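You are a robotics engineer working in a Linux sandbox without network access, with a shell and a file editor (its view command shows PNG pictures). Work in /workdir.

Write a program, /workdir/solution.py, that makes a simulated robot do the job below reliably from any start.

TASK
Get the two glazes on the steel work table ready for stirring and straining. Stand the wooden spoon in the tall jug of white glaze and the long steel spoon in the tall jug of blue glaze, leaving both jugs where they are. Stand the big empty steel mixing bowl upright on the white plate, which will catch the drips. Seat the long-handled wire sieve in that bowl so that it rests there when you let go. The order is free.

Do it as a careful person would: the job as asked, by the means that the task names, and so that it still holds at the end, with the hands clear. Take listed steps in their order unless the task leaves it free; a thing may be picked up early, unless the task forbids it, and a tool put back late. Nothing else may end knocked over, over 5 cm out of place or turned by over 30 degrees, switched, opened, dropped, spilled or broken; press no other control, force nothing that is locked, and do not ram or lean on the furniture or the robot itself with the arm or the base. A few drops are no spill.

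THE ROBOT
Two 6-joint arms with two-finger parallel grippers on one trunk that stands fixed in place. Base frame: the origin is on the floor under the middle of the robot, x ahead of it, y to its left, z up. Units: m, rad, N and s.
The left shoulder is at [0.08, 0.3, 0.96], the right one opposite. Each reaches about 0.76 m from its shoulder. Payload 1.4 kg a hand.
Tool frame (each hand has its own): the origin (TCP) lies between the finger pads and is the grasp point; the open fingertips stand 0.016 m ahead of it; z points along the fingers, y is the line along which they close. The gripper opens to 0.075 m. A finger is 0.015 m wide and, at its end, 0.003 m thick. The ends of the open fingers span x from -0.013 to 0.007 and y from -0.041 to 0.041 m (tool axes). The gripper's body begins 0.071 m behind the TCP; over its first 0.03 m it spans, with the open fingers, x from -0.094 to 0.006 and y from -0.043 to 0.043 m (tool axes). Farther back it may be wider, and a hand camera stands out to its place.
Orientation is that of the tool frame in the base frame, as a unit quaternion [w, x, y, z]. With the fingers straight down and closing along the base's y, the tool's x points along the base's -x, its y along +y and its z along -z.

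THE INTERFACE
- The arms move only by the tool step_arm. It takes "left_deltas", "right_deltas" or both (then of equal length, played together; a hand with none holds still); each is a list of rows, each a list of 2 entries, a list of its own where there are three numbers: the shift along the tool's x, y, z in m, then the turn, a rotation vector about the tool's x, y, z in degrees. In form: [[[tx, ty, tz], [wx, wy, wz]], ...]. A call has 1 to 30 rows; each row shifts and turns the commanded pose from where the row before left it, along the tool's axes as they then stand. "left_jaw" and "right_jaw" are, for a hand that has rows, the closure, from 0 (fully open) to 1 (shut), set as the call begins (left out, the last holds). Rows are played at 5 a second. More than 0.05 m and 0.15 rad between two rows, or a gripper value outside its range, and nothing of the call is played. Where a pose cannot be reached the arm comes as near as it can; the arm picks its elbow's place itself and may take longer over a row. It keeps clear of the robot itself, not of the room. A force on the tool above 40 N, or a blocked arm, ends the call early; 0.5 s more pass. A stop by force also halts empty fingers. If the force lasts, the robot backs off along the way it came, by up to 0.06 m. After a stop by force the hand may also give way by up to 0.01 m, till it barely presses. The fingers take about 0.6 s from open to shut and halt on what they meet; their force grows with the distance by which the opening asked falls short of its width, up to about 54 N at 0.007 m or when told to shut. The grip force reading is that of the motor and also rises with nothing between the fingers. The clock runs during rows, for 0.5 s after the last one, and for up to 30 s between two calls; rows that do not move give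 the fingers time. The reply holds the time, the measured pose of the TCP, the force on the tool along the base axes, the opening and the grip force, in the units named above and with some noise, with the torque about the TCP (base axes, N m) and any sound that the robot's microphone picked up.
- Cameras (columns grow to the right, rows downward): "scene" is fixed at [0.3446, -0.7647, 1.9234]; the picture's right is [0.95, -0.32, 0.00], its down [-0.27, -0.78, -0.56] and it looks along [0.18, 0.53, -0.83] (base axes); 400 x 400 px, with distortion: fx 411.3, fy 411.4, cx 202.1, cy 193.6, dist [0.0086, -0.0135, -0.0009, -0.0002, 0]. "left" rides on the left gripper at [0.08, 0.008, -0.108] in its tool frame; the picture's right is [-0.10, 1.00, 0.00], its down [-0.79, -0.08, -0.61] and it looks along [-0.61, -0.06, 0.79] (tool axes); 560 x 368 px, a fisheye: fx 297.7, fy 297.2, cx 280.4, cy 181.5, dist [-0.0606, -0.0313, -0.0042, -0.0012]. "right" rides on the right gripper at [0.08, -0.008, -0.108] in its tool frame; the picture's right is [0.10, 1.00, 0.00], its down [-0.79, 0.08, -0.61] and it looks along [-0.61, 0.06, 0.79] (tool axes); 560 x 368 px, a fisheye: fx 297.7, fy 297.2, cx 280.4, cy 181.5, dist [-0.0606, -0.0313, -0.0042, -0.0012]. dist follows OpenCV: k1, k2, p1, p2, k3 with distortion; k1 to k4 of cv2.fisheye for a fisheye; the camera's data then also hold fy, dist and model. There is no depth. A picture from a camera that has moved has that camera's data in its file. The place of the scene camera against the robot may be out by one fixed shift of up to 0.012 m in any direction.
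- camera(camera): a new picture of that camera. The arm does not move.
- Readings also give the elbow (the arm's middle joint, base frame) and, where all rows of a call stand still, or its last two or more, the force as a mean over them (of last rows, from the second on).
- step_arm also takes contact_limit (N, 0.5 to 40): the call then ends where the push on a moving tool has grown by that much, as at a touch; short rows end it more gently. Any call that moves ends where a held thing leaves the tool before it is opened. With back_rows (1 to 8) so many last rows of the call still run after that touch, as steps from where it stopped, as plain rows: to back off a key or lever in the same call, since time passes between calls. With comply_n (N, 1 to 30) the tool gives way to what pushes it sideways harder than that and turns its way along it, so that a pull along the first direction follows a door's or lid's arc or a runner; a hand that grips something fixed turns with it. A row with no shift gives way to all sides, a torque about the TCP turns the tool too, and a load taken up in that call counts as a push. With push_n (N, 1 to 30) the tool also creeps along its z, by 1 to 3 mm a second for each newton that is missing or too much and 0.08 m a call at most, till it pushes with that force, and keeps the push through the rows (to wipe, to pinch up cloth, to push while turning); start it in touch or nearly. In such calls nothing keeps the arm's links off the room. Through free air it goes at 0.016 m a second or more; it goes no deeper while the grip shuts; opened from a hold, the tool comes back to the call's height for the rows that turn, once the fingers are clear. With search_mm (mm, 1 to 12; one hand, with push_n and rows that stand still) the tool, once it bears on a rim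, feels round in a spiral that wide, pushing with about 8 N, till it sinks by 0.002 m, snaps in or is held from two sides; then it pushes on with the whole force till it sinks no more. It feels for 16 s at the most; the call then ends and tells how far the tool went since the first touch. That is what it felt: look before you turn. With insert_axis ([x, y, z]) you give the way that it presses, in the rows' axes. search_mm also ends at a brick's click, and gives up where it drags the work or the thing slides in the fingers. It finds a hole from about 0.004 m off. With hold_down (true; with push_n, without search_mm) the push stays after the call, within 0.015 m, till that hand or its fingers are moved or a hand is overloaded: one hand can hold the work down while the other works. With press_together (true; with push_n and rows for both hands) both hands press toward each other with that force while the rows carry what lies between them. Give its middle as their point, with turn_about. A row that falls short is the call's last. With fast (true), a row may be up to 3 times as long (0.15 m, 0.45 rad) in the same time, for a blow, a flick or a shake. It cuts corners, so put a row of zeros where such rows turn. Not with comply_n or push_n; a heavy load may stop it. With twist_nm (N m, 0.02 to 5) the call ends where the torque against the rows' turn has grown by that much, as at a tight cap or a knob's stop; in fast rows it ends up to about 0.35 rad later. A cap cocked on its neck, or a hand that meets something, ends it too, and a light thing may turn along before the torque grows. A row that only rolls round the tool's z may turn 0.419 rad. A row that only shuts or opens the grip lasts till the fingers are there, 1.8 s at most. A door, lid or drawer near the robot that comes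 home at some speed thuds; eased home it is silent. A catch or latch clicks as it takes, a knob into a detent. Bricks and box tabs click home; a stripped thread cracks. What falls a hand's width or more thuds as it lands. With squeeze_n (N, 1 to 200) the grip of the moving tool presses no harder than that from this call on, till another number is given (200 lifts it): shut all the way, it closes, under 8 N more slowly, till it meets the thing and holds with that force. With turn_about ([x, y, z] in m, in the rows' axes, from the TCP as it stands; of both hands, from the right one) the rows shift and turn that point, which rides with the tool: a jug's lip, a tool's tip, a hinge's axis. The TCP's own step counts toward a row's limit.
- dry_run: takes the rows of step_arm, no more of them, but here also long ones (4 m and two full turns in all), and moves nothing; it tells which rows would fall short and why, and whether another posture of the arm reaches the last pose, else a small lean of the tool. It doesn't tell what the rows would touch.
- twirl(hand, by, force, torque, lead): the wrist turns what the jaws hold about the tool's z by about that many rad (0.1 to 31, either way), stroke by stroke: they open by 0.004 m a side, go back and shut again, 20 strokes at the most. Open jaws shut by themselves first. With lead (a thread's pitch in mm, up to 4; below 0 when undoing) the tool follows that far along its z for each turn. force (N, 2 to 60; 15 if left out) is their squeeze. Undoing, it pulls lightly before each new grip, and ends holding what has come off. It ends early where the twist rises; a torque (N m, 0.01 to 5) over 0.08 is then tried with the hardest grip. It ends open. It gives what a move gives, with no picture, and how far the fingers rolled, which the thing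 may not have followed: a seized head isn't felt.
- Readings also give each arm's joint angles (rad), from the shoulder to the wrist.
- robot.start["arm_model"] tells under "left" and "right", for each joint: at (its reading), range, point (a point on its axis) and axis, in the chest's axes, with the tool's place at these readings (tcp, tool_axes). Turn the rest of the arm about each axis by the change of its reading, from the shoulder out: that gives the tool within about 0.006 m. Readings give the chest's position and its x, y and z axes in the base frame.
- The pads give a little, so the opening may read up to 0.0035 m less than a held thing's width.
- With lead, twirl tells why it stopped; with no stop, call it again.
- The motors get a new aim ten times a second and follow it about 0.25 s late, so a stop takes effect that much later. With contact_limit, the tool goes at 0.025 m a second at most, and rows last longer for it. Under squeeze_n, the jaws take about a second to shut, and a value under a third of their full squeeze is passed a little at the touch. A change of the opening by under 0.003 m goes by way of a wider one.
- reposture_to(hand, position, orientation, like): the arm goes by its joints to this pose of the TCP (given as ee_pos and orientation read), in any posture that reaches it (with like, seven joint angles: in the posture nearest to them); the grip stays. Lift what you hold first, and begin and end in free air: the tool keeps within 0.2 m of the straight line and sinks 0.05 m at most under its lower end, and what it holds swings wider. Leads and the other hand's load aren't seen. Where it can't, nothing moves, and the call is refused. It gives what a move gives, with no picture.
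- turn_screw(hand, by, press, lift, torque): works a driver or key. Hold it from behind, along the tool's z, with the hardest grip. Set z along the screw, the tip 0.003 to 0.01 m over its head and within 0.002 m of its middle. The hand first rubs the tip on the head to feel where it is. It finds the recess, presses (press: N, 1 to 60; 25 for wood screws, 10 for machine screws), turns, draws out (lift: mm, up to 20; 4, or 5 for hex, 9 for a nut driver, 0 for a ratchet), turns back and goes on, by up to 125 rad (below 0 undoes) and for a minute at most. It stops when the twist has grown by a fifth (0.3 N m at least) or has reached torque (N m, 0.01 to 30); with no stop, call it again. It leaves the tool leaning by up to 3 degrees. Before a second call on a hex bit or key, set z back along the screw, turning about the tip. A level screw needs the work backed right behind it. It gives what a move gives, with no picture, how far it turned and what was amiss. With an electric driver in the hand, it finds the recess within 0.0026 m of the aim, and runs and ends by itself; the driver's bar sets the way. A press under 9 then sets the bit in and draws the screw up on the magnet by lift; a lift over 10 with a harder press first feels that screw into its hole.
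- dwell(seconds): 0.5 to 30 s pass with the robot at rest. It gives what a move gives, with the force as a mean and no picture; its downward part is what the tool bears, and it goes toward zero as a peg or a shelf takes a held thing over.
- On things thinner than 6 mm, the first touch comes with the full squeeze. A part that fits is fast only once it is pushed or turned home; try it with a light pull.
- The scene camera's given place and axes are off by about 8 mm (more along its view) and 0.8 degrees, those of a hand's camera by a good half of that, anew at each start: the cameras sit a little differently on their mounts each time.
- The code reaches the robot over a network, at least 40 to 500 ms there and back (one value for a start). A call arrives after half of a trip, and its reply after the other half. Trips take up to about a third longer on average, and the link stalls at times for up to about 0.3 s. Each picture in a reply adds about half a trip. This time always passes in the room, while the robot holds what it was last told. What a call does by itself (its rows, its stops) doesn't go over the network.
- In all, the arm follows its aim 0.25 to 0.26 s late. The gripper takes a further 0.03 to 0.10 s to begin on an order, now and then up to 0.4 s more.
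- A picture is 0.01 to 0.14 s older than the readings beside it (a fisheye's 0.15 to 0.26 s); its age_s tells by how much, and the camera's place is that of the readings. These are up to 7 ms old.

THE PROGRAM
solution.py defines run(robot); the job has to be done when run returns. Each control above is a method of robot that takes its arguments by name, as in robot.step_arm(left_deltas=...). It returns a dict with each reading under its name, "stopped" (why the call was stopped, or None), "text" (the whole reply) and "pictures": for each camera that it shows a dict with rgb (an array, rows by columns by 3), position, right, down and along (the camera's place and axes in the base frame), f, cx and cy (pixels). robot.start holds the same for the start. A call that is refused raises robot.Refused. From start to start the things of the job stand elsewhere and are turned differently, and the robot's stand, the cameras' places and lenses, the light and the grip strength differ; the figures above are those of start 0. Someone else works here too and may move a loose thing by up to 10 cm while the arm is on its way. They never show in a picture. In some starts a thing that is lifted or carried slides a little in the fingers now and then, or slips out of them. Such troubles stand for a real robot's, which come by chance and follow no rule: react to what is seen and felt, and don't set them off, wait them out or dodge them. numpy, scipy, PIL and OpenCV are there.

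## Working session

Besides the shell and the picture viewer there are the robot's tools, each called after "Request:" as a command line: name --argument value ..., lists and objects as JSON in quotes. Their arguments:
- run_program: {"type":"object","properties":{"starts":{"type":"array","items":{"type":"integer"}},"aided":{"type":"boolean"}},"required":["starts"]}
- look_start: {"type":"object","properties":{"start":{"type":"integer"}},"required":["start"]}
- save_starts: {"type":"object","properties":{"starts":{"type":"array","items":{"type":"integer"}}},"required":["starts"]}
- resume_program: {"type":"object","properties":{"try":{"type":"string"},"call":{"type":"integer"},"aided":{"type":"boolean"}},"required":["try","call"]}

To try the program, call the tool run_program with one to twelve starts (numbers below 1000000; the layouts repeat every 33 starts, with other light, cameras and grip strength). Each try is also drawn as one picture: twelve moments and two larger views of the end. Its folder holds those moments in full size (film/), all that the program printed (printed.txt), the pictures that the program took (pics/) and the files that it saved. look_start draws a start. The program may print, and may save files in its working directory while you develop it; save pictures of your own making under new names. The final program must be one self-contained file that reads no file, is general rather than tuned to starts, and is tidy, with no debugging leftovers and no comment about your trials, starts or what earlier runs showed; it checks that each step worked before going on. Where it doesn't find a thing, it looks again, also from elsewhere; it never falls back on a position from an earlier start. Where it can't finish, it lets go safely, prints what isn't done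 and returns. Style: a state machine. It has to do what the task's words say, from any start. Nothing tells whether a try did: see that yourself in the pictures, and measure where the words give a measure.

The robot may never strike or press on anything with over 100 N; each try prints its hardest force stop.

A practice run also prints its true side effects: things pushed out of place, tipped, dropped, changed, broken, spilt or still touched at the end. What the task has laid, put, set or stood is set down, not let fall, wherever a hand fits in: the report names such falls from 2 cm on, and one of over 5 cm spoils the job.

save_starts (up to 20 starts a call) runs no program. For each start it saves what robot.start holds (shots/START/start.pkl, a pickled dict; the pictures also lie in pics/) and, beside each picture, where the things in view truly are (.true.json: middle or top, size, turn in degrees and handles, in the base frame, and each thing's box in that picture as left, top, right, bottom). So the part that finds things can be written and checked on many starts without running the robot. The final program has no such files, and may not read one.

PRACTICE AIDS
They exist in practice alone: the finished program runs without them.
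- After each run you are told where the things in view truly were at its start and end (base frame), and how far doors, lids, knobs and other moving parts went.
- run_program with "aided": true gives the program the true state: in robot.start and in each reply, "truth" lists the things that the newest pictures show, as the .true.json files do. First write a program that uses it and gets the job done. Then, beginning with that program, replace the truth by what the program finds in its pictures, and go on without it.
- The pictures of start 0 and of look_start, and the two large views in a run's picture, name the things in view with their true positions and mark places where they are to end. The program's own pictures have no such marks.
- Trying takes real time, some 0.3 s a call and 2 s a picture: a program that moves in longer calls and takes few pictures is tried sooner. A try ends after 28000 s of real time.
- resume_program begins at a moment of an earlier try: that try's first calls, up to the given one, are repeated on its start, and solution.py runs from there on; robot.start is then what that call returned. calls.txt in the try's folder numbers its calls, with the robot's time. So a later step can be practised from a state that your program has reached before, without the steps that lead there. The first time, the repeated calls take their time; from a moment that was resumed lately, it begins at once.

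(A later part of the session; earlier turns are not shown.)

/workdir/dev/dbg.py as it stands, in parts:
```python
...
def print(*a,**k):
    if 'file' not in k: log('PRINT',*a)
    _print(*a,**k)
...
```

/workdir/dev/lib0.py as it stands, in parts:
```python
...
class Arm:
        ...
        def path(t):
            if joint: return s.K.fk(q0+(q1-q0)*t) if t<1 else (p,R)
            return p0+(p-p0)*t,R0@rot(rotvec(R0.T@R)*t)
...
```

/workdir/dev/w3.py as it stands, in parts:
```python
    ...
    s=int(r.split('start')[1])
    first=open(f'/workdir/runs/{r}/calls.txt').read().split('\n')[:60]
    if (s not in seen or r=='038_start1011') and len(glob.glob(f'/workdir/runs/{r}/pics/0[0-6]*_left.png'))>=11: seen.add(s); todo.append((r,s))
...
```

View /tmp/end_jug.png

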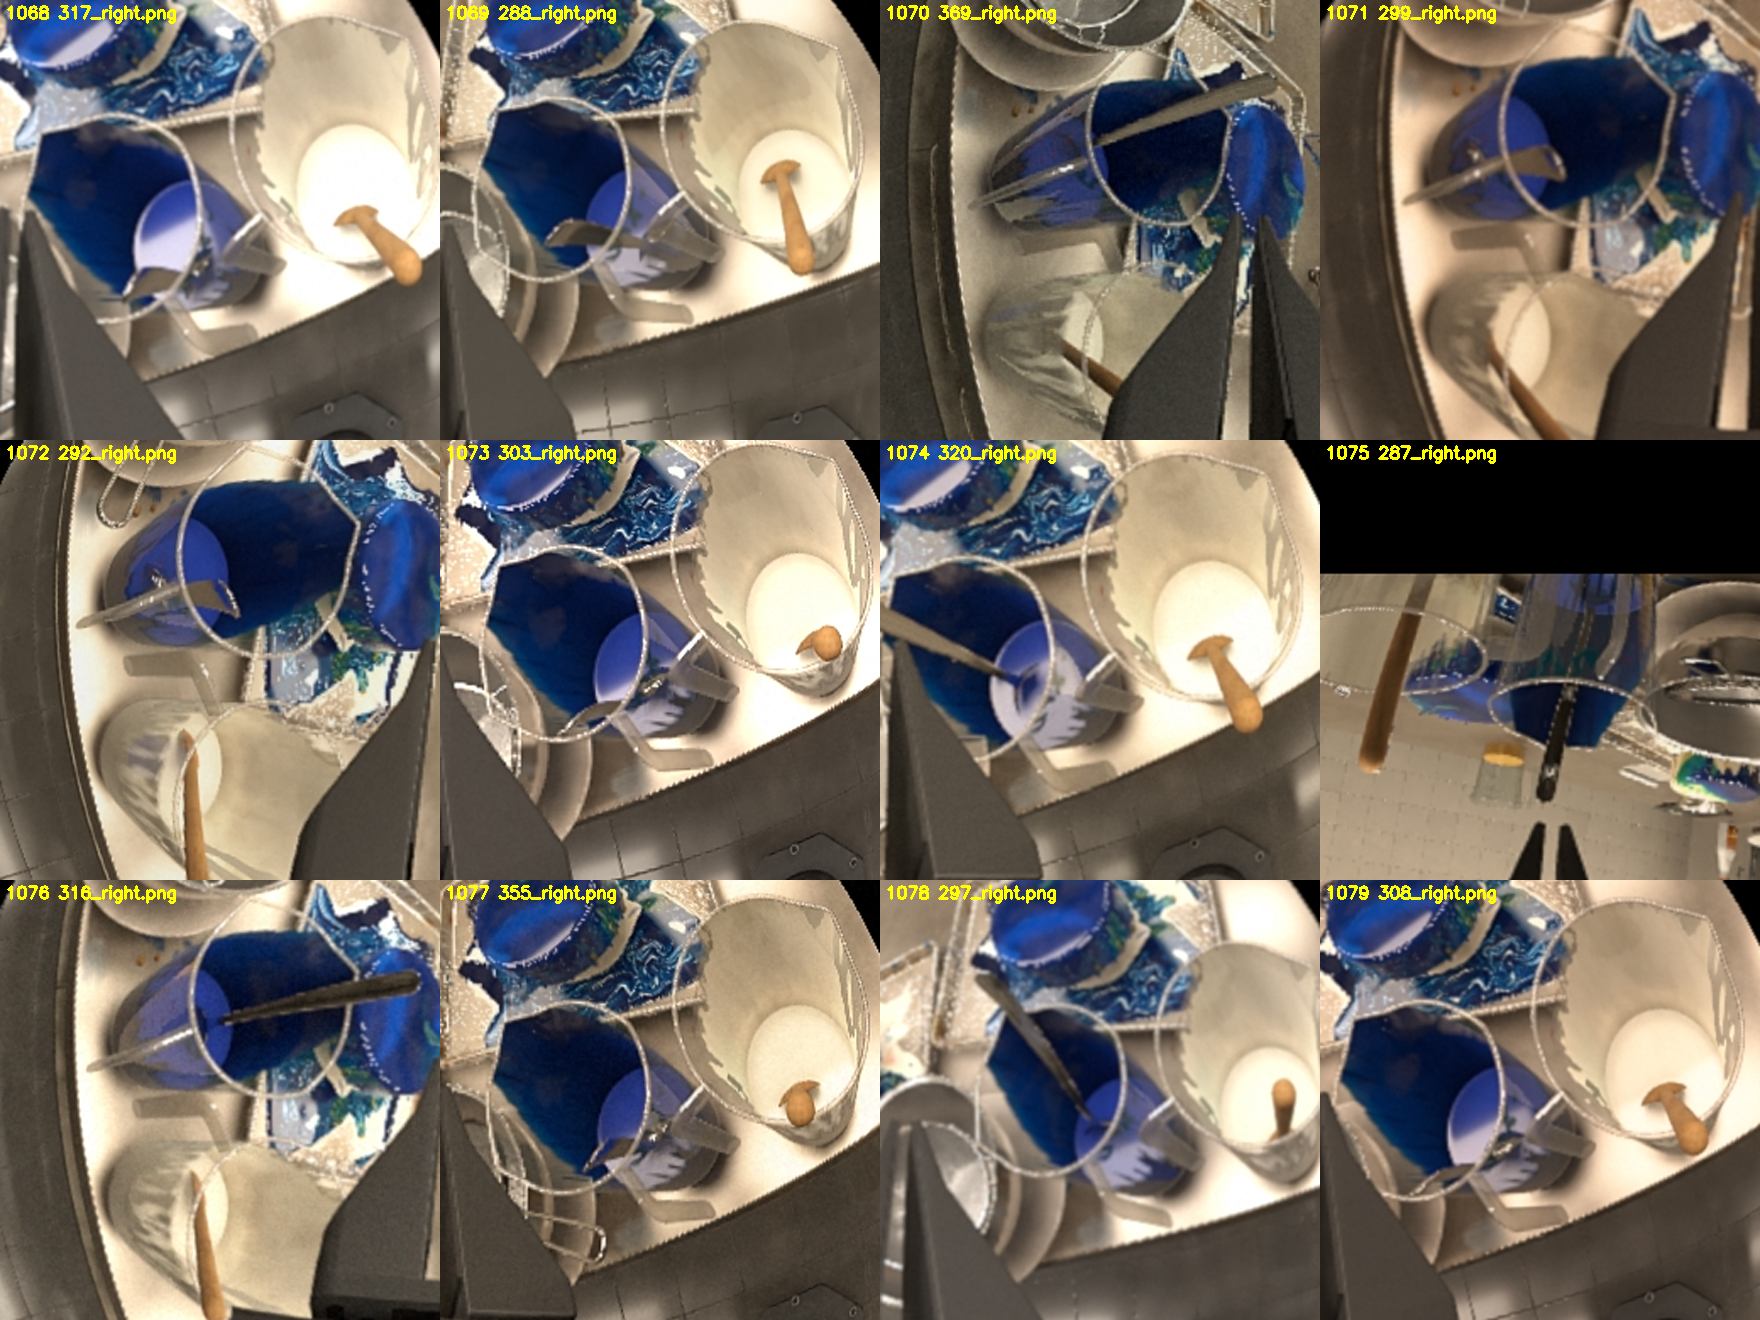

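View /tmp/end_bowl.png

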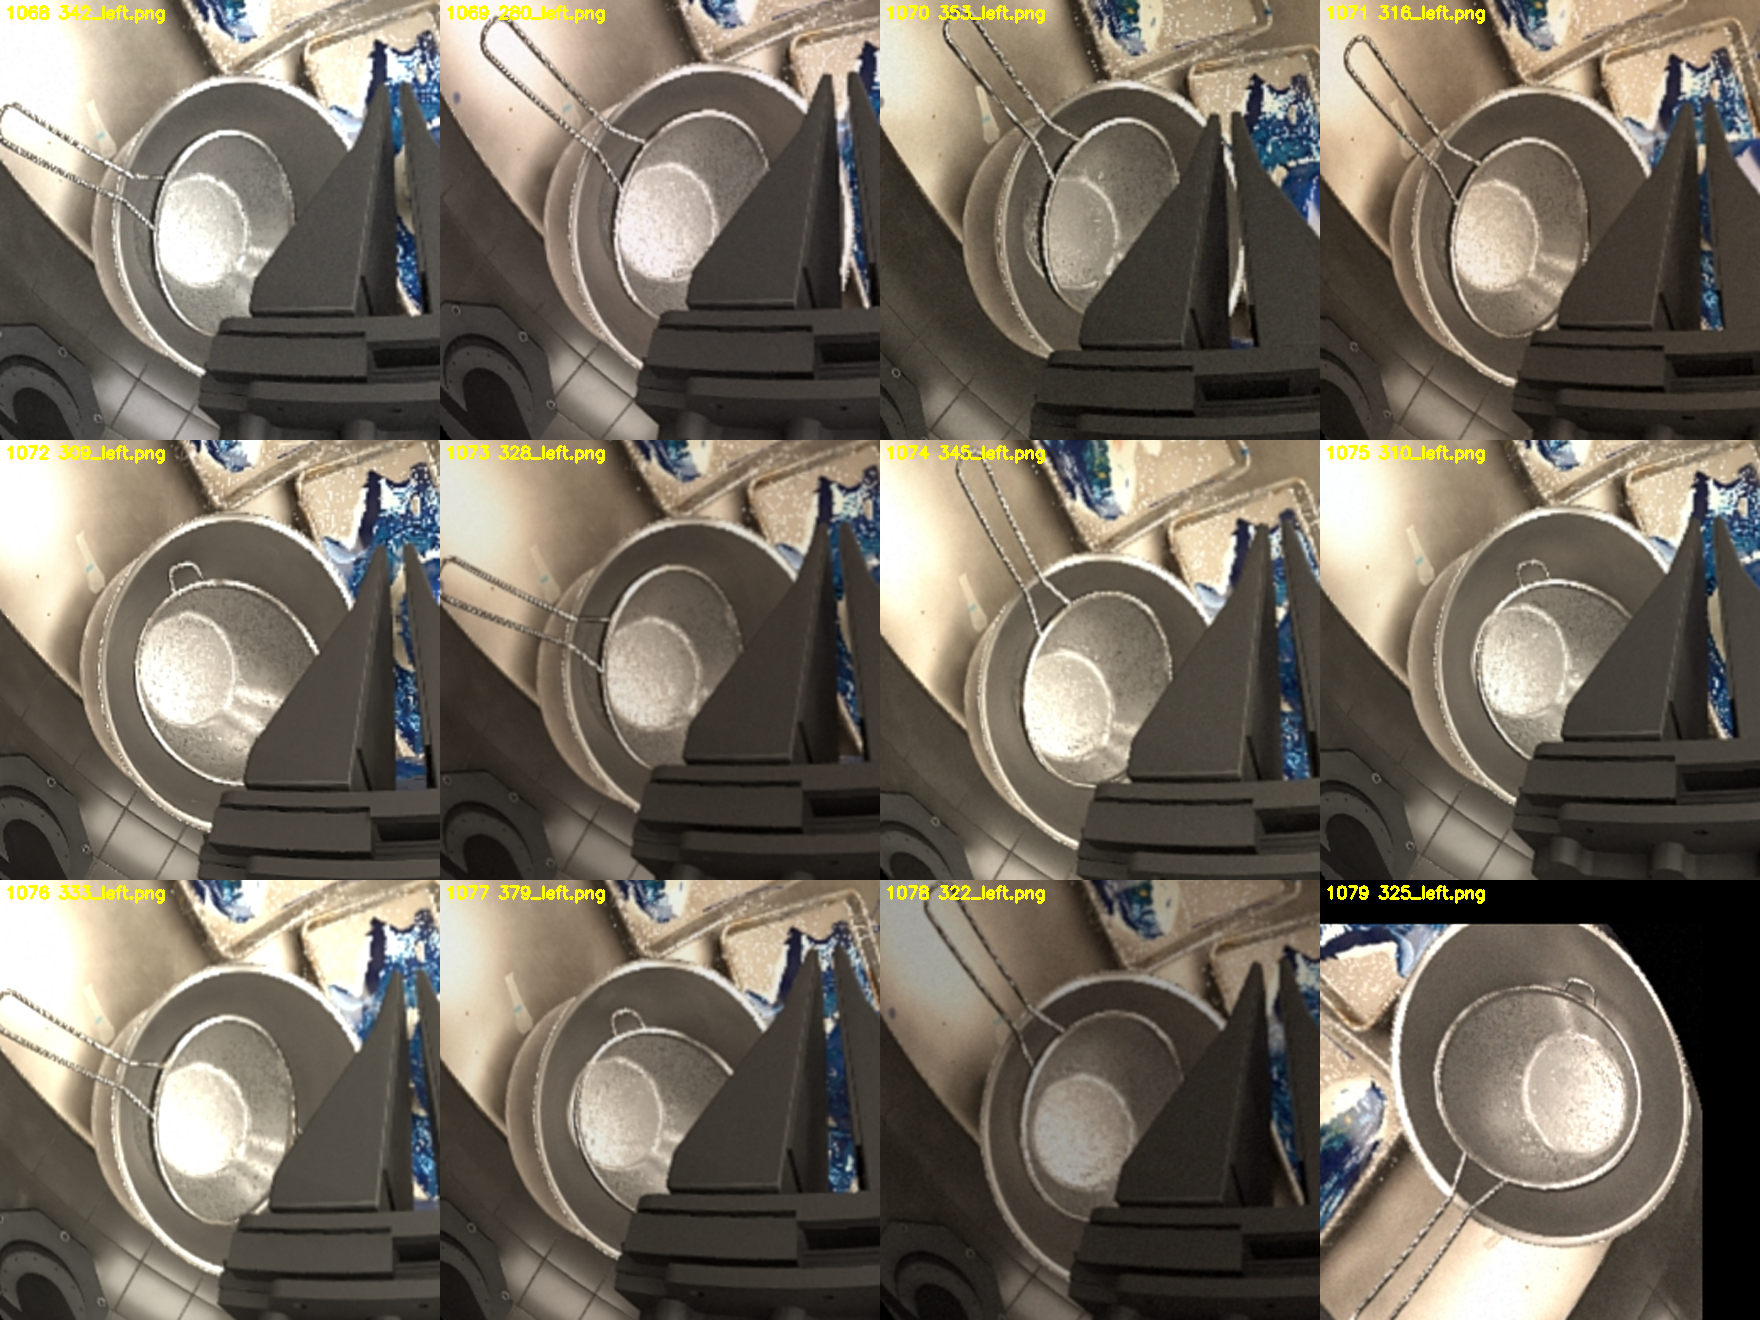

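```bash
cd /workdir && cmp solution.py dev/bak26/solution.py && cmp solution.py runs/050_start1079/solution.py && echo identical; wc -l solution.py; sed -n 1,40p solution.py; grep -n -i -E "open\(|pickle|truth|debug|trial|earlier run|start [0-9]|imwrite|\.save|np\.load|sleep|TODO" solution.py; echo ---; grep -n -E "^\s*#|  # " solution.py; grep -n "print(" solution.py
```

```text
identical
1647 solution.py
"""Stands a spoon in each jug of glaze, the mixing bowl on the plate and the sieve in the bowl.

The things are found by fitting their outlines to pictures. Grasps and ways are planned for the arm's own joints.
Job, at the end of the file, is the state machine. Lengths are in metres; a frame or pose is a 4 x 4 matrix.
"""

import collections
import copy
import dataclasses
import enum
import itertools

import cv2
import numpy as np
from scipy.spatial.transform import Rotation

UP = np.array([0.0, 0.0, 1.0])
TABLE = 0.90    # height of the table's top
OPEN = 0.075    # the gripper's widest opening
NARROW = 0.004  # the opening with which an empty hand travels
HOVER = 0.12    # how far above a thing the hand stops to look
SKIM = 0.025    # how far above the table the sieve is first moved


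# Geometry


def rot(vector):
    return Rotation.from_rotvec(np.reshape(vector, (-1, 3))).as_matrix().reshape(*np.shape(vector), 3)


def rotvec(matrix):
    return Rotation.from_matrix(matrix).as_rotvec()


def unit(v):
    return v / (np.linalg.norm(v, axis=-1, keepdims=True) + 1e-12)


def dot(a, b):
---
18:TABLE = 0.90    # height of the table's top
19:OPEN = 0.075    # the gripper's widest opening
20:NARROW = 0.004  # the opening with which an empty hand travels
21:HOVER = 0.12    # how far above a thing the hand stops to look
22:SKIM = 0.025    # how far above the table the sieve is first moved
25:# Geometry
125:# The things and the room
258:# Pictures
436:# How the things look
629:# Finding and checking
632:# The least belief with which a thing counts as found: lying on the table, seen from near by, leaning, and held.
825:# The arms
1043:# Planning
1055:    grasps: np.ndarray          # tool poses in the thing's frame
1057:    goals: np.ndarray           # the thing's frames once it is set down
1059:    opening: float              # of the fingers, to take hold
1060:    release: float              # of the fingers, to let go
1061:    drop: float                 # the height from which it is lowered
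1062:    target: str = None          # what it is set on or in, unless that is the table
1063:    elbow: float = 0.0          # the elbow's share in lowering it
1064:    retreat: np.ndarray = None  # from where the hand comes, unless from above
1323:# The job
1327:    SURVEY = enum.auto()    # look over the table, calibrate the cameras and find the things
1328:    CHOOSE = enum.auto()    # pick the next thing that is not yet in its place
1329:    LOCATE = enum.auto()    # look again for whatever is in doubt
1330:    APPROACH = enum.auto()  # plan the grasp and bring the hand over it
1331:    AIM = enum.auto()       # check from near by that the thing is still there
1332:    GRASP = enum.auto()     # go down, shut the fingers and check their opening
1333:    TURN = enum.auto()      # lay an awkward thing afresh on the table
1334:    CARRY = enum.auto()     # lift it and take it to above its target
1335:    ALIGN = enum.auto()     # check how it sits in the hand, and that the target is still there
1336:    PLACE = enum.auto()     # lower it, let go and draw back
1337:    VERIFY = enum.auto()    # check that it is in its place
1338:    RECOVER = enum.auto()   # after a setback: put back what is held and free the hand
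1339:    REVIEW = enum.auto()    # check once more that everything is in its place
1340:    FINISH = enum.auto()    # take both hands clear
1344:# The openings that show a thing to be in the fingers.
1346:# The cost of a grasp above which turning the thing first is considered.
1348:# The azimuths (degrees) from which each arm looks over the table.
1370:                print(f"{state.name}: {why}")
1374:                print(f"Not done: the {name} is not seen {'on' if target == PLATE else 'in'} the {target}.")
```

```bash
cd /workdir && python3 - <<'E'
import cv2,glob,numpy as np,os
rows=[]
for r in ('049_start1050','050_start1070','050_start1077'):
    T=[]
    for f in sorted(glob.glob(f'runs/{r}/film/*.png')):
        a=cv2.imread(f); h,w=a.shape[:2]; a=cv2.resize(a[int(h*.15):int(h*.8),int(w*.1):int(w*.75)],(310,310)); cv2.putText(a,r[-4:]+' '+os.path.basename(f)[3:-4],(3,16),0,0.55,(0,255,255),2); T.append(a)
    rows+= [np.hstack(T[:6]),np.hstack(T[6:12])]
cv2.imwrite('/tmp/f.png',np.vstack(rows))
for r in ('049_start1050','050_start1070','050_start1077','050_start1075'):
    C=[l.split() for l in open(f'runs/{r}/calls.txt')]
    cams=[c for c in C if c[-1]=='camera']
    files=[os.path.basename(f) for f in sorted(glob.glob(f'runs/{r}/pics/*.png'),key=lambda f:int(os.path.basename(f).split('_')[0])) if not os.path.basename(f).startswith('000')]
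    print(r,' '.join(f"{float(c[1]):.0f}{f.split('_')[1][0]}" for c,f in zip(cams,files)))
E
```

```text
049_start1050 15r 18r 20r 22r 24r 28r 32r 36r 39r 41r 43r 45r 58l 60l 62l 64l 69l 72l 76l 78l 81l 83l 116s 126r 127s 130r 130s 148s 148l 150s 150l 153s 153l 177l 180l 184l 186l 190l 193l 196s 196r 196l 206r 206s 209r 209s 209s 209l 228s 228l 250r 252r 256r 259r 263r 265r 271s 271r 271l 279r 279s 282r 283s 306r 308r 312r 314r 319r 321r 327s 327r 327l 338r 338s 342r 342s 342s 342l 368r 371r 375r 377r 381r 383r 389s 389r 389l 400r 400s 402r 402s 403s 403l 421s 422l 424s 424l 445r 447r 451r 453r 458r 460r 465s 465r 465l 473l 473s 477l 477s 494s 494r 494l 502s 502r 502l 520l 522l 527l 529l 533l 535l 539s 539r 539l 547r 549r 553r 556r 560r 562r 568s 568r 568l 578l 580l 584l 586l 591l 593l 596s 596r 597l
050_start1070 15r 17r 19r 22r 24r 28r 32r 36r 38r 40r 42r 44r 57l 59l 61l 64l 68l 71l 75l 78l 80l 82l 115s 126r 126s 130r 130s 145s 145l 147s 148l 175l 177l 181l 183l 188l 190l 193s 193r 193l 204r 204s 207r 207s 207s 207l 223s 223l 244r 246r 251r 253r 257r 260r 265s 265r 265l 274r 274s 278r 278s 300r 302r 306r 308r 313r 315r 320s 320r 321l 332r 332s 335r 335s 336s 336l 360r 362r 366r 368r 372r 374r 380s 380r 380l 393r 393s 396r 396s 397s 397l 421r 423r 427r 429r 434r 436r 441s 441r 441l 454r 454s 458r 458s 458s 458l 478s 478l 497r 499r 503r 506r 510r 512r 517s 518r 518l 525l 526s 529l 529s 543s 543r 543l 550s 551r 551l 555s 555r 555l 572l 575l 579l 581l 586l 588l 591s 591r 591l 599r 602r 606r 608r 612r 614r 620s 620r 620l 630l 632l 636l 638l 643l 645l 648s 648r 648l
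050_start1077 15r 18r 20r 22r 24r 28r 32r 37r 39r 41r 43r 45r 58l 60l 62l 64l 69l 72l 76l 78l 81l 83l 116s 128r 128s 132r 132s 152s 152l 177l 180l 184l 186l 191l 193l 196s 196r 197l 207r 207s 209r 210s 210s 210l 228s 228l 250r 252r 256r 258r 263r 265r 270s 271r 271l 280r 280s 282r 282s 304r 306r 310r 312r 316r 318r 324s 324r 324l 336r 336s 340r 340s 363r 365r 370r 372r 376r 378r 384s 384r 384l 394r 394s 398r 398s 418r 420r 424r 426r 430r 432r 438s 438r 438l 452r 452s 454r 454s 455s 455l 473s 473l 494r 496r 501r 503r 507r 510r 515s 515r 515l 524l 524s 527l 527s 540s 540r 540l 548s 548r 548l 567l 570l 574l 576l 580l 583l 586s 586r 586l 594r 596r 601r 603r 607r 610r 615s 615r 615l 625l 627l 632l 634l 638l 640l 644s 644r 644l
050_start1075 17r 20r 22r 25r 28r 33r 38r 43r 46r 49r 52r 54r 68l 71l 74l 77l 82l 86l 91l 94l 97l 100l 134s 145r 145s 148r 149s 166s 166l 196l 199l 204l 207l 212l 215l 219s 219r 220l 232r 232s 235r 236s 237s 237l 259s 259l 284r 287r 292r 295r 300r 303r 309s 310r 310l 320r 321s 324r 324s 347r 350r 355r 358r 363r 366r 372s 373r 373l 389r 390s 394r 395s 396s 396l 418s 419l 443r 446r 451r 454r 459r 462r 468s 468r 469l 478l 478s 481l 482s 496s 497r 497l 506s 507r 508l 529l 532l 537l 540l 545l 548l 552s 553r 553l 562r 565r 570r 573r 578r 581r 587s 588r 588l 599l 602l 607l 610l 615l 618l 622s 622r 623l
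```

```bash
cd /workdir && python3 - <<'E'
import cv2,glob,numpy as np,os
T=[]
for r,ts in (('049_start1050',(342,371,402)),('050_start1070',(335,362,396,423,458))):
    C=[l.split() for l in open(f'runs/{r}/calls.txt')]
    cams=[c for c in C if c[-1]=='camera']
    files=[f for f in sorted(glob.glob(f'runs/{r}/pics/*.png'),key=lambda f:int(os.path.basename(f).split('_')[0])) if not os.path.basename(f).startswith('000')]
    for t in ts:
        c,f=min([(c,f) for c,f in zip(cams,files) if 'right' in f],key=lambda p:abs(float(p[0][1])-t))
        a=cv2.imread(f)[:,60:500].copy(); cv2.putText(a,f'{r[-4:]} {c[1]} s',(3,16),0,0.55,(0,255,255),2); T.append(a)
cv2.imwrite('/tmp/f.png',np.vstack([np.hstack(T[:4]),np.hstack(T[4:])]))
E
```

```text
(no output)
```

View /tmp/f.png

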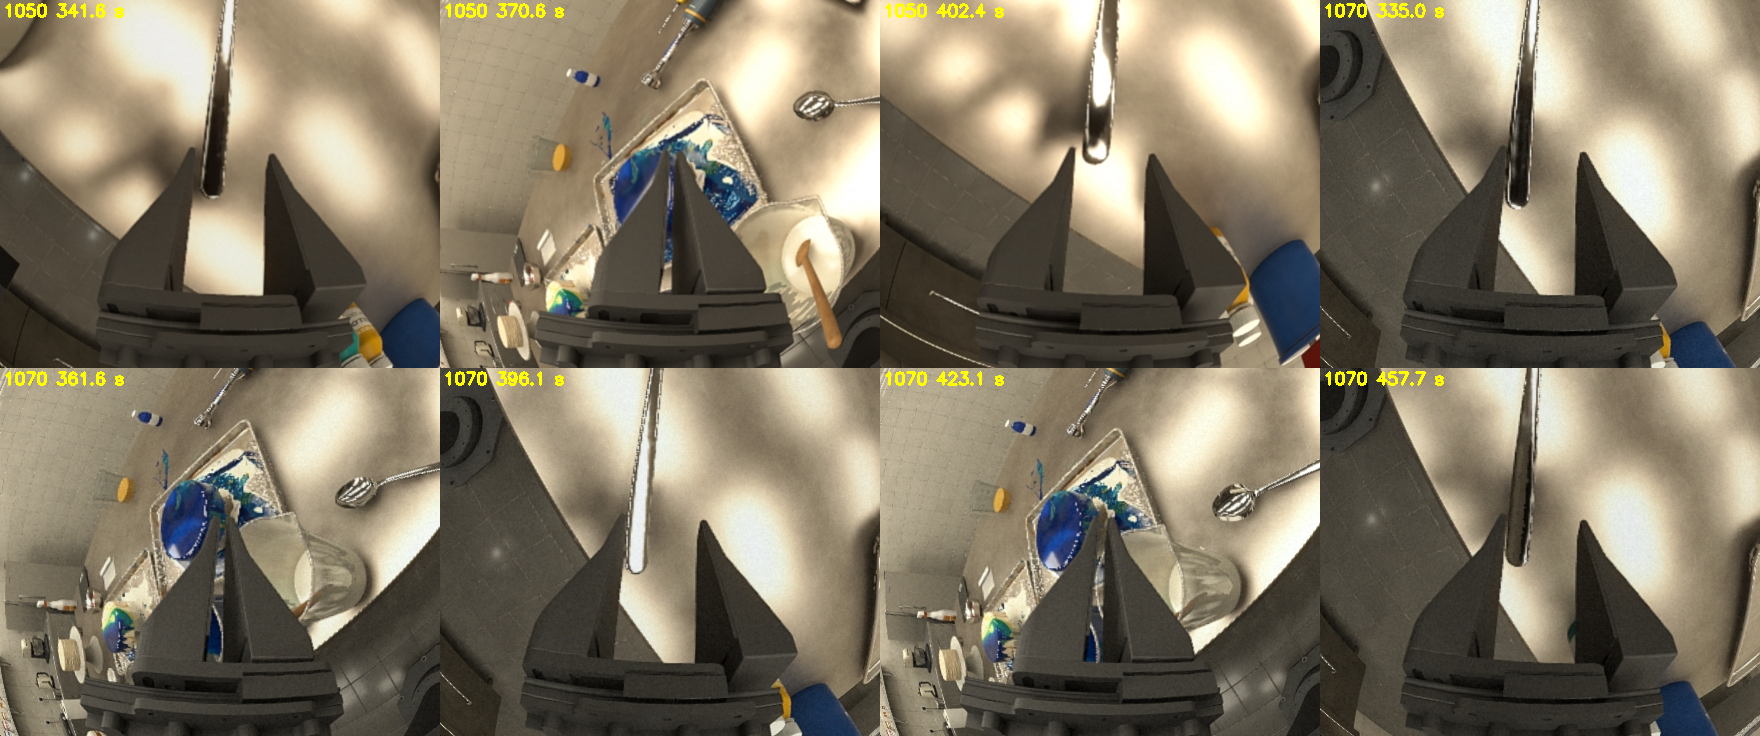

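Request:
run_program --starts '[1059,1060,1061,1062,1063,1064,1065,1066,1067]'

```text
start 1059: the program ran to its end; ended at 781 s after 416 calls; force stops 0; side effects: none; picture: runs/051_start1059/film.png
truly, at the start (base frame, m): wooden spoon middle [0.46, -0.43, 0.908], turned 90.0 degrees; white glaze jug middle [0.482, -0.201, 1.002], turned -75.0 degrees; serving spoon middle [0.52, -0.45, 0.911], turned 90.0 degrees; blue glaze jug middle [0.492, -0.068, 1.0], turned 16.0 degrees; steel mixing bowl middle [0.65, -0.45, 0.962], turned 90.0 degrees; plate top [0.515, 0.16, 0.905], turned 90.0 degrees; sieve middle [0.424, 0.494, 0.946], turned 160.0 degrees; white plate middle [0.515, 0.16, 0.913], turned 90.0 degrees; teal gel colour middle [0.478, -0.647, 0.956], turned 85.0 degrees; large sponge crumb middle [0.492, 0.012, 0.904], turned 110.0 degrees; lid middle [0.478, -0.647, 1.008], turned 85.0 degrees; egg yellow gel colour middle [0.49, -0.699, 0.956], turned 100.0 degrees; lid middle [0.49, -0.699, 1.008], turned 100.0 degrees; white gel colour middle [0.478, -0.751, 0.956], turned 115.0 degrees; lid middle [0.478, -0.751, 1.008], turned 115.0 degrees
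truly, at the end (base frame, m): wooden spoon middle [0.447, -0.21, 1.047], turned 2.0 degrees; white glaze jug middle [0.482, -0.201, 1.002], turned -75.0 degrees; serving spoon middle [0.473, -0.079, 1.034], turned 41.0 degrees; blue glaze jug middle [0.492, -0.068, 1.0], turned 16.0 degrees; steel mixing bowl middle [0.513, 0.172, 0.967], turned 148.0 degrees; plate top [0.515, 0.16, 0.905], turned 90.0 degrees; sieve middle [0.516, 0.255, 0.992], turned 95.0 degrees; lid middle [0.478, -0.647, 1.008], turned 85.0 degrees; lid middle [0.49, -0.699, 1.008], turned 100.0 degrees; teal gel colour middle [0.478, -0.647, 0.956], turned 85.0 degrees; lid middle [0.478, -0.751, 1.008], turned 115.0 degrees
AIM: the mixing bowl is not where it was
CARRY: stopped in row 9 (right hand): the held thing left the tool; the commanded pose is now the measured one
CARRY: stopped in row 13 (right hand): the held thing left the tool; the commanded pose is now the measured one

start 1060: the program ran to its end; ended at 574 s after 314 calls; force stops 0; side effects: none; picture: runs/051_start1060/film.png
truly, at the start (base frame, m): wooden spoon middle [0.46, -0.43, 0.908], turned 90.0 degrees; white glaze jug middle [0.482, -0.201, 1.002], turned -75.0 degrees; serving spoon middle [0.52, -0.45, 0.911], turned 90.0 degrees; blue glaze jug middle [0.492, -0.068, 1.0], turned 16.0 degrees; steel mixing bowl middle [0.65, -0.45, 0.962], turned 90.0 degrees; plate top [0.515, 0.16, 0.905], turned 90.0 degrees; sieve middle [0.514, 0.494, 0.946], turned 85.0 degrees; white plate middle [0.515, 0.16, 0.913], turned 90.0 degrees; teal gel colour middle [0.478, -0.647, 0.956], turned 85.0 degrees; large sponge crumb middle [0.492, 0.012, 0.904], turned 110.0 degrees; lid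 middle [0.478, -0.647, 1.008], turned 85.0 degrees; egg yellow gel colour middle [0.49, -0.699, 0.956], turned 100.0 degrees; lid middle [0.49, -0.699, 1.008], turned 100.0 degrees; white gel colour middle [0.478, -0.751, 0.956], turned 115.0 degrees; lid middle [0.478, -0.751, 1.008], turned 115.0 degrees
truly, at the end (base frame, m): wooden spoon middle [0.448, -0.215, 1.047], turned 2.0 degrees; white glaze jug middle [0.482, -0.201, 1.002], turned -75.0 degrees; serving spoon middle [0.474, -0.077, 1.033], turned 40.0 degrees; blue glaze jug middle [0.492, -0.068, 1.0], turned 16.0 degrees; steel mixing bowl middle [0.515, 0.169, 0.967], turned 153.0 degrees; plate top [0.515, 0.16, 0.905], turned 90.0 degrees; sieve middle [0.514, 0.25, 0.991], turned 93.0 degrees; lid middle [0.478, -0.647, 1.008], turned 85.0 degrees; lid middle [0.49, -0.699, 1.008], turned 100.0 degrees; teal gel colour middle [0.478, -0.647, 0.956], turned 85.0 degrees; lid middle [0.478, -0.751, 1.008], turned 115.0 degrees
AIM: the mixing bowl is not where it was

start 1061: the program ran to its end; ended at 561 s after 292 calls; force stops 0; side effects: none; picture: runs/051_start1061/film.png
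truly, at the start (base frame, m): wooden spoon middle [0.51, -0.43, 0.908], turned 90.0 degrees; white glaze jug middle [0.532, -0.201, 1.002], turned -75.0 degrees; serving spoon middle [0.57, -0.45, 0.911], turned 90.0 degrees; blue glaze jug middle [0.542, -0.068, 1.0], turned 16.0 degrees; steel mixing bowl middle [0.7, -0.45, 0.962], turned 90.0 degrees; plate top [0.565, 0.16, 0.905], turned 90.0 degrees; sieve middle [0.572, 0.506, 0.946], turned 178.0 degrees; white plate middle [0.565, 0.16, 0.913], turned 90.0 degrees; teal gel colour middle [0.528, -0.647, 0.956], turned 85.0 degrees; lid middle [0.528, -0.647, 1.008], turned 85.0 degrees; egg yellow gel colour middle [0.54, -0.699, 0.956], turned 100.0 degrees; white gel colour middle [0.528, -0.751, 0.956], turned 115.0 degrees; lid middle [0.54, -0.699, 1.008], turned 100.0 degrees; lid middle [0.528, -0.751, 1.008], turned 115.0 degrees; red rubber spatula middle [0.584, -0.867, 1.02], turned 101.0 degrees
truly, at the end (base frame, m): wooden spoon middle [0.495, -0.211, 1.048], turned -1.0 degrees; white glaze jug middle [0.532, -0.201, 1.002], turned -75.0 degrees; serving spoon middle [0.545, -0.022, 1.036], turned -63.0 degrees; blue glaze jug middle [0.542, -0.068, 1.0], turned 16.0 degrees; steel mixing bowl middle [0.566, 0.169, 0.967], turned 138.0 degrees; sieve middle [0.57, 0.25, 0.991], turned 95.0 degrees; lid middle [0.528, -0.647, 1.008], turned 85.0 degrees; lid middle [0.54, -0.699, 1.008], turned 100.0 degrees

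start 1062: the simulator could not run this start; take another

start 1063: the program ran to its end; ended at 628 s after 283 calls; force stops 0; side effects: none; picture: runs/051_start1063/film.png
truly, at the start (base frame, m): wooden spoon middle [0.46, -0.43, 0.908], turned 90.0 degrees; white glaze jug middle [0.482, -0.201, 1.002], turned -75.0 degrees; griddle stand middle [-1.065, -0.272, 0.325], turned 90.0 degrees; serving spoon middle [0.52, -0.45, 0.911], turned 90.0 degrees; blue glaze jug middle [0.492, -0.068, 1.0], turned 16.0 degrees; steel mixing bowl middle [0.65, -0.45, 0.962], turned 90.0 degrees; plate top [0.515, 0.16, 0.905], turned 90.0 degrees; sieve middle [0.411, 0.509, 0.946], turned 175.0 degrees; white plate middle [0.515, 0.16, 0.913], turned 90.0 degrees; teal gel colour middle [0.478, -0.647, 0.956], turned 85.0 degrees; large sponge crumb middle [0.492, 0.012, 0.904], turned 110.0 degrees; lid middle [0.478, -0.647, 1.008], turned 85.0 degrees; egg yellow gel colour middle [0.49, -0.699, 0.956], turned 100.0 degrees; lid middle [0.49, -0.699, 1.008], turned 100.0 degrees; white gel colour middle [0.478, -0.751, 0.956], turned 115.0 degrees
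truly, at the end (base frame, m): wooden spoon middle [0.443, -0.21, 1.049], turned 6.0 degrees; white glaze jug middle [0.482, -0.201, 1.002], turned -75.0 degrees; griddle stand middle [-1.065, -0.272, 0.325], turned 90.0 degrees; serving spoon middle [0.47, -0.075, 1.034], turned 33.0 degrees; blue glaze jug middle [0.492, -0.068, 1.0], turned 16.0 degrees; steel mixing bowl middle [0.52, 0.172, 0.967], turned 131.0 degrees; sieve middle [0.521, 0.254, 0.991], turned 95.0 degrees; lid middle [0.478, -0.647, 1.008], turned 85.0 degrees; lid middle [0.49, -0.699, 1.008], turned 100.0 degrees; teal gel colour middle [0.478, -0.647, 0.956], turned 85.0 degrees; lid middle [0.478, -0.751, 1.008], turned 115.0 degrees

start 1064: the program ran to its end; ended at 575 s after 285 calls; force stops 0; side effects: none; picture: runs/051_start1064/film.png
truly, at the start (base frame, m): wooden spoon middle [0.46, -0.43, 0.908], turned 90.0 degrees; white glaze jug middle [0.482, -0.201, 1.002], turned -75.0 degrees; griddle stand middle [-1.065, -0.272, 0.325], turned 90.0 degrees; serving spoon middle [0.52, -0.45, 0.911], turned 90.0 degrees; blue glaze jug middle [0.492, -0.068, 1.0], turned 16.0 degrees; steel mixing bowl middle [0.65, -0.45, 0.962], turned 90.0 degrees; plate top [0.515, 0.16, 0.905], turned 90.0 degrees; sieve middle [0.519, 0.483, 0.946], turned 89.0 degrees; white plate middle [0.515, 0.16, 0.913], turned 90.0 degrees; teal gel colour middle [0.478, -0.647, 0.956], turned 85.0 degrees; large sponge crumb middle [0.492, 0.012, 0.904], turned 110.0 degrees; lid middle [0.478, -0.647, 1.008], turned 85.0 degrees; egg yellow gel colour middle [0.49, -0.699, 0.956], turned 100.0 degrees; lid middle [0.49, -0.699, 1.008], turned 100.0 degrees;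 white gel colour middle [0.478, -0.751, 0.956], turned 115.0 degrees
truly, at the end (base frame, m): wooden spoon middle [0.445, -0.214, 1.048], turned 4.0 degrees; white glaze jug middle [0.482, -0.201, 1.002], turned -75.0 degrees; griddle stand middle [-1.065, -0.272, 0.325], turned 90.0 degrees; serving spoon middle [0.475, -0.085, 1.034], turned 39.0 degrees; blue glaze jug middle [0.492, -0.068, 1.0], turned 16.0 degrees; steel mixing bowl middle [0.514, 0.168, 0.967], turned 142.0 degrees; plate top [0.515, 0.16, 0.905], turned 90.0 degrees; sieve middle [0.513, 0.248, 0.991], turned 96.0 degrees; lid middle [0.478, -0.647, 1.008], turned 85.0 degrees; lid middle [0.49, -0.699, 1.008], turned 100.0 degrees; teal gel colour middle [0.478, -0.647, 0.956], turned 85.0 degrees; lid middle [0.478, -0.751, 1.008], turned 115.0 degrees

start 1065: the program ran to its end; ended at 589 s after 284 calls; force stops 0; side effects: none; picture: runs/051_start1065/film.png
truly, at the start (base frame, m): wooden spoon middle [0.46, -0.43, 0.908], turned 90.0 degrees; white glaze jug middle [0.482, -0.201, 1.002], turned -75.0 degrees; griddle stand middle [-1.065, -0.272, 0.325], turned 90.0 degrees; serving spoon middle [0.52, -0.45, 0.911], turned 90.0 degrees; blue glaze jug middle [0.492, -0.068, 1.0], turned 16.0 degrees; steel mixing bowl middle [0.65, -0.45, 0.962], turned 90.0 degrees; plate top [0.515, 0.16, 0.905], turned 90.0 degrees; sieve middle [0.423, 0.466, 0.946], turned -167.0 degrees; white plate middle [0.515, 0.16, 0.913], turned 90.0 degrees; teal gel colour middle [0.478, -0.647, 0.956], turned 85.0 degrees; large sponge crumb middle [0.492, 0.012, 0.904], turned 110.0 degrees; lid middle [0.478, -0.647, 1.008], turned 85.0 degrees; egg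 yellow gel colour middle [0.49, -0.699, 0.956], turned 100.0 degrees; lid middle [0.49, -0.699, 1.008], turned 100.0 degrees; white gel colour middle [0.478, -0.751, 0.956], turned 115.0 degrees; lid middle [0.478, -0.751, 1.008], turned 115.0 degrees
truly, at the end (base frame, m): wooden spoon middle [0.465, -0.219, 1.036], turned -14.0 degrees; white glaze jug middle [0.482, -0.201, 1.002], turned -75.0 degrees; griddle stand middle [-1.065, -0.272, 0.325], turned 90.0 degrees; serving spoon middle [0.475, -0.085, 1.035], turned 41.0 degrees; blue glaze jug middle [0.492, -0.068, 1.0], turned 16.0 degrees; steel mixing bowl middle [0.523, 0.166, 0.967], turned 123.0 degrees; plate top [0.515, 0.16, 0.905], turned 90.0 degrees; sieve middle [0.498, 0.239, 0.99], turned 103.0 degrees; lid middle [0.478, -0.647, 1.008], turned 85.0 degrees; lid middle [0.49, -0.699, 1.008], turned 100.0 degrees; teal gel colour middle [0.478, -0.647, 0.956], turned 85.0 degrees; lid middle [0.478, -0.751, 1.008], turned 115.0 degrees

start 1066: the program ran to its end; ended at 612 s after 317 calls; force stops 0; side effects: none; picture: runs/051_start1066/film.png
truly, at the start (base frame, m): wooden spoon middle [0.46, -0.43, 0.908], turned 90.0 degrees; white glaze jug middle [0.482, -0.201, 1.002], turned -75.0 degrees; serving spoon middle [0.52, -0.45, 0.911], turned 90.0 degrees; blue glaze jug middle [0.492, -0.068, 1.0], turned 16.0 degrees; steel mixing bowl middle [0.65, -0.45, 0.962], turned 90.0 degrees; plate top [0.515, 0.16, 0.905], turned 90.0 degrees; sieve middle [0.522, 0.411, 0.946], turned -177.0 degrees; white plate middle [0.515, 0.16, 0.913], turned 90.0 degrees; teal gel colour middle [0.478, -0.647, 0.956], turned 85.0 degrees; large sponge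 crumb middle [0.492, 0.012, 0.904], turned 110.0 degrees; lid middle [0.478, -0.647, 1.008], turned 85.0 degrees; egg yellow gel colour middle [0.49, -0.699, 0.956], turned 100.0 degrees; lid middle [0.49, -0.699, 1.008], turned 100.0 degrees; white gel colour middle [0.478, -0.751, 0.956], turned 115.0 degrees; lid middle [0.478, -0.751, 1.008], turned 115.0 degrees
truly, at the end (base frame, m): wooden spoon middle [0.44, -0.207, 1.051], turned 15.0 degrees; white glaze jug middle [0.482, -0.201, 1.002], turned -75.0 degrees; serving spoon middle [0.511, -0.1, 1.034], turned 84.0 degrees; blue glaze jug middle [0.492, -0.068, 1.0], turned 16.0 degrees; steel mixing bowl middle [0.512, 0.173, 0.967], turned 143.0 degrees; sieve middle [0.485, 0.246, 0.99], turned 117.0 degrees; lid middle [0.478, -0.647, 1.008], turned 85.0 degrees; lid middle [0.49, -0.699, 1.008], turned 100.0 degrees; teal gel colour middle [0.478, -0.647, 0.956], turned 85.0 degrees; lid middle [0.478, -0.751, 1.008], turned 115.0 degrees
AIM: the sieve is not where it was

start 1067: the program ran to its end; ended at 976 s after 540 calls; force stops 0; side effects: serving spoon was dropped, not set down; picture: runs/051_start1067/film.png
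truly, at the start (base frame, m): wooden spoon middle [0.46, -0.43, 0.908], turned 90.0 degrees; white glaze jug middle [0.482, -0.201, 1.002], turned -75.0 degrees; serving spoon middle [0.52, -0.45, 0.911], turned 90.0 degrees; blue glaze jug middle [0.492, -0.068, 1.0], turned 16.0 degrees; steel mixing bowl middle [0.65, -0.45, 0.962], turned 90.0 degrees; plate top [0.515, 0.16, 0.905], turned 90.0 degrees; sieve middle [0.521, 0.489, 0.946], turned -93.0 degrees; white plate middle [0.515, 0.16, 0.913], turned 90.0 degrees; teal gel colour middle [0.478, -0.647, 0.956], turned 85.0 degrees; large sponge crumb middle [0.492, 0.012, 0.904], turned 110.0 degrees; lid middle [0.478, -0.647, 1.008], turned 85.0 degrees; egg yellow gel colour middle [0.49, -0.699, 0.956], turned 100.0 degrees; lid middle [0.49, -0.699, 1.008], turned 100.0 degrees; white gel colour middle [0.478, -0.751, 0.956], turned 115.0 degrees; lid middle [0.478, -0.751, 1.008], turned 115.0 degrees
truly, at the end (base frame, m): wooden spoon middle [0.444, -0.224, 1.049], turned 2.0 degrees; white glaze jug middle [0.482, -0.201, 1.002], turned -75.0 degrees; serving spoon middle [0.674, -0.263, 0.91], turned 164.0 degrees; blue glaze jug middle [0.492, -0.068, 1.0], turned 16.0 degrees; steel mixing bowl middle [0.507, 0.184, 0.968], turned 118.0 degrees; sieve middle [0.544, 0.112, 0.991], turned -67.0 degrees; lid middle [0.478, -0.647, 1.008], turned 85.0 degrees; lid middle [0.49, -0.699, 1.008], turned 100.0 degrees; teal gel colour middle [0.478, -0.647, 0.956], turned 85.0 degrees; lid middle [0.478, -0.751, 1.008], turned 115.0 degrees
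CARRY: stopped in row 11 (right hand): the held thing left the tool; the commanded pose is now the measured one
CARRY: stopped in row 21 (right hand): the held thing left the tool; the commanded pose is now the measured one
LOCATE: the steel spoon is nowhere to be seen
LOCATE: the steel spoon is nowhere to be seen
Not done: the steel spoon is not seen in the blue jug.
```

```bash
cd /workdir/dev; B=.492,-.068; A="1059:$B 1060:$B 1061:.542,-.068 1063:$B 1064:$B 1065:$B 1066:$B 1067:$B"
python3 /tmp/endm.py 051 jug $A; python3 /tmp/endm.py 051 bowl $A; python3 - <<'E'
import cv2,glob,numpy as np,os
a,b=(cv2.imread(f'/tmp/end_{m}.png') for m in ('jug','bowl')); cv2.imwrite('/tmp/end_both.png',cv2.resize(np.vstack([a,b]),None,fx=0.8,fy=0.8,interpolation=cv2.INTER_AREA))
r='051_start1067'; os.chdir('/workdir')
C=[l.split() for l in open(f'runs/{r}/calls.txt')]
cams=[c for c in C if c[-1]=='camera']
files=[os.path.basename(f) for f in sorted(glob.glob(f'runs/{r}/pics/*.png'),key=lambda f:int(os.path.basename(f).split('_')[0])) if not os.path.basename(f).startswith('000')]
print(r,' '.join(f"{float(c[1]):.0f}{f.split('_')[1][0]}" for c,f in zip(cams,files)))
E
cat replay.py
```

```text
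051_start1067 16r 18r 20r 22r 24r 28r 32r 37r 39r 41r 43r 45r 58l 60l 62l 65l 69l 73l 77l 79l 81l 84l 117s 128r 128s 131r 132s 151s 151l 178l 180l 185l 187l 192l 194l 197s 197r 197l 208r 208s 210r 210s 211s 211l 228s 228l 250r 253r 257r 259r 264r 266r 271s 272r 272l 282r 282s 288r 288s 309r 312r 316r 318r 322r 324r 330s 330r 330l 342r 342s 344r 344s 345s 345l 366r 368r 373r 375r 379r 381r 387s 387r 387l 399r 399s 401r 401s 402s 402l 426r 428r 433r 435r 439r 441r 447s 447r 447l 455r 457r 459r 461r 463r 467r 470r 474r 476r 478r 480r 482r 488s 488r 488l 498r 500r 502r 504r 507r 511r 515r 519r 521r 524r 526r 528r 540l 542l 544l 546l 550l 554l 558l 560l 562l 565l 568s 568r 569l 589l 589s 591l 591s 603s 603r 603l 612s 612r 612l 616s 616r 617l 633l 635l 639l 642l 646l 648l 652s 652r 652l 661r 663r 665r 667r 669r 674r 677r 682r 684r 686r 688r 690r 702l 704l 706l 709l 713l 716l 721l 723l 725l 727l 731s 731r 731l 747r 749r 754r 756r 760r 762r 768s 768r 768l 778l 781l 785l 787l 792l 794l 797s 797r 798l 810r 812r 816r 818r 822r 824r 830s 830r 830l 841r 843r 845r 847r 849r 853r 856r 860r 862r 864r 866r 868r 874s 874r 874l 888r 890r 892r 894r 896r 900r 904r 909r 911r 913r 915r 917r 929l 931l 933l 936l 940l 943l 948l 950l 952l 954l 958s 958r 958l
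from dv import *
def replay_setup(run):
    d='/workdir/runs/'+run; st,_=load(0)
    C=[l.split() for l in open(d+'/calls.txt')]; cams=[c for c in C if c[-1]=='camera']
    files=sorted(glob.glob(d+'/pics/*.png'),key=lambda f:int(os.path.basename(f).split('_')[0]))
    def pic(f):
        p=json.load(open(f[:-4]+'.json')); p['rgb']=np.ascontiguousarray(rd(f)); p['cam']=f[:-4].split('_')[-1]; return p
    first=[f for f in files if os.path.basename(f).startswith('000')]; files=[f for f in files if f not in first]
    P={int(c[0]):f for c,f in zip(cams,files)}
    class R: pass
    A={h:Arm(Fake(st),h) for h in ('right','left')}; A['right'].other,A['left'].other=A['left'],A['right']
    for a in A.values():
        a.reply={a.hand+'_opening':0.004}; a.q=a.parked; a.posture=lambda a=a:a.q
    rob=R(); room=Room(); e=Eyes(rob,list(A.values()),room)
    def look(n):
        p=pic(P[n]); rob.camera=lambda camera:{'pictures':{camera:p}}
        a=A.get(p['cam'])
        if a: a.q=a.inverse(camera_pose(p)@np.linalg.inv(a.built_mount))[0]
        v=e.look(a); v.cam=p['cam']; return v
    cf=f'/tmp/rp_{run}.pkl'; ns=sorted(P)
    if os.path.exists(cf):
        S=pickle.load(open(cf,'rb'))
        for h,a in A.items(): a.turn_error,a.mount=S[h]
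        e.correction=S['corr']
        for n,F in S['things'].items(): room.place(n,F)
    else:
        views=[]
        for h,idx in (('right',ns[:12]),('left',ns[12:22])):
            own=[look(n) for n in idx]; A[h].calibrate(own); views+=own; A[h].q=A[h].parked
        for n in (BOWL,BLUE,PLATE,SIEVE,WHITE,WOODEN,STEEL): e.search(n,views)
        p=pic(P[ns[22]]); rob.camera=lambda camera:{'pictures':{camera:p}}; e.align()
        pickle.dump(dict({h:(a.turn_error,a.mount) for h,a in A.items()},corr=e.correction,things=room.things),open(cf,'wb'))
    return A,e,room,look,P
if __name__=='__main__':
    import sys
    A,e,room,look,P=replay_setup(sys.argv[1])
    print({h:np.degrees(a.turn_error) for h,a in A.items()},{n:(F[:2,3]*1000).round() for n,F in room.things.items()})
```

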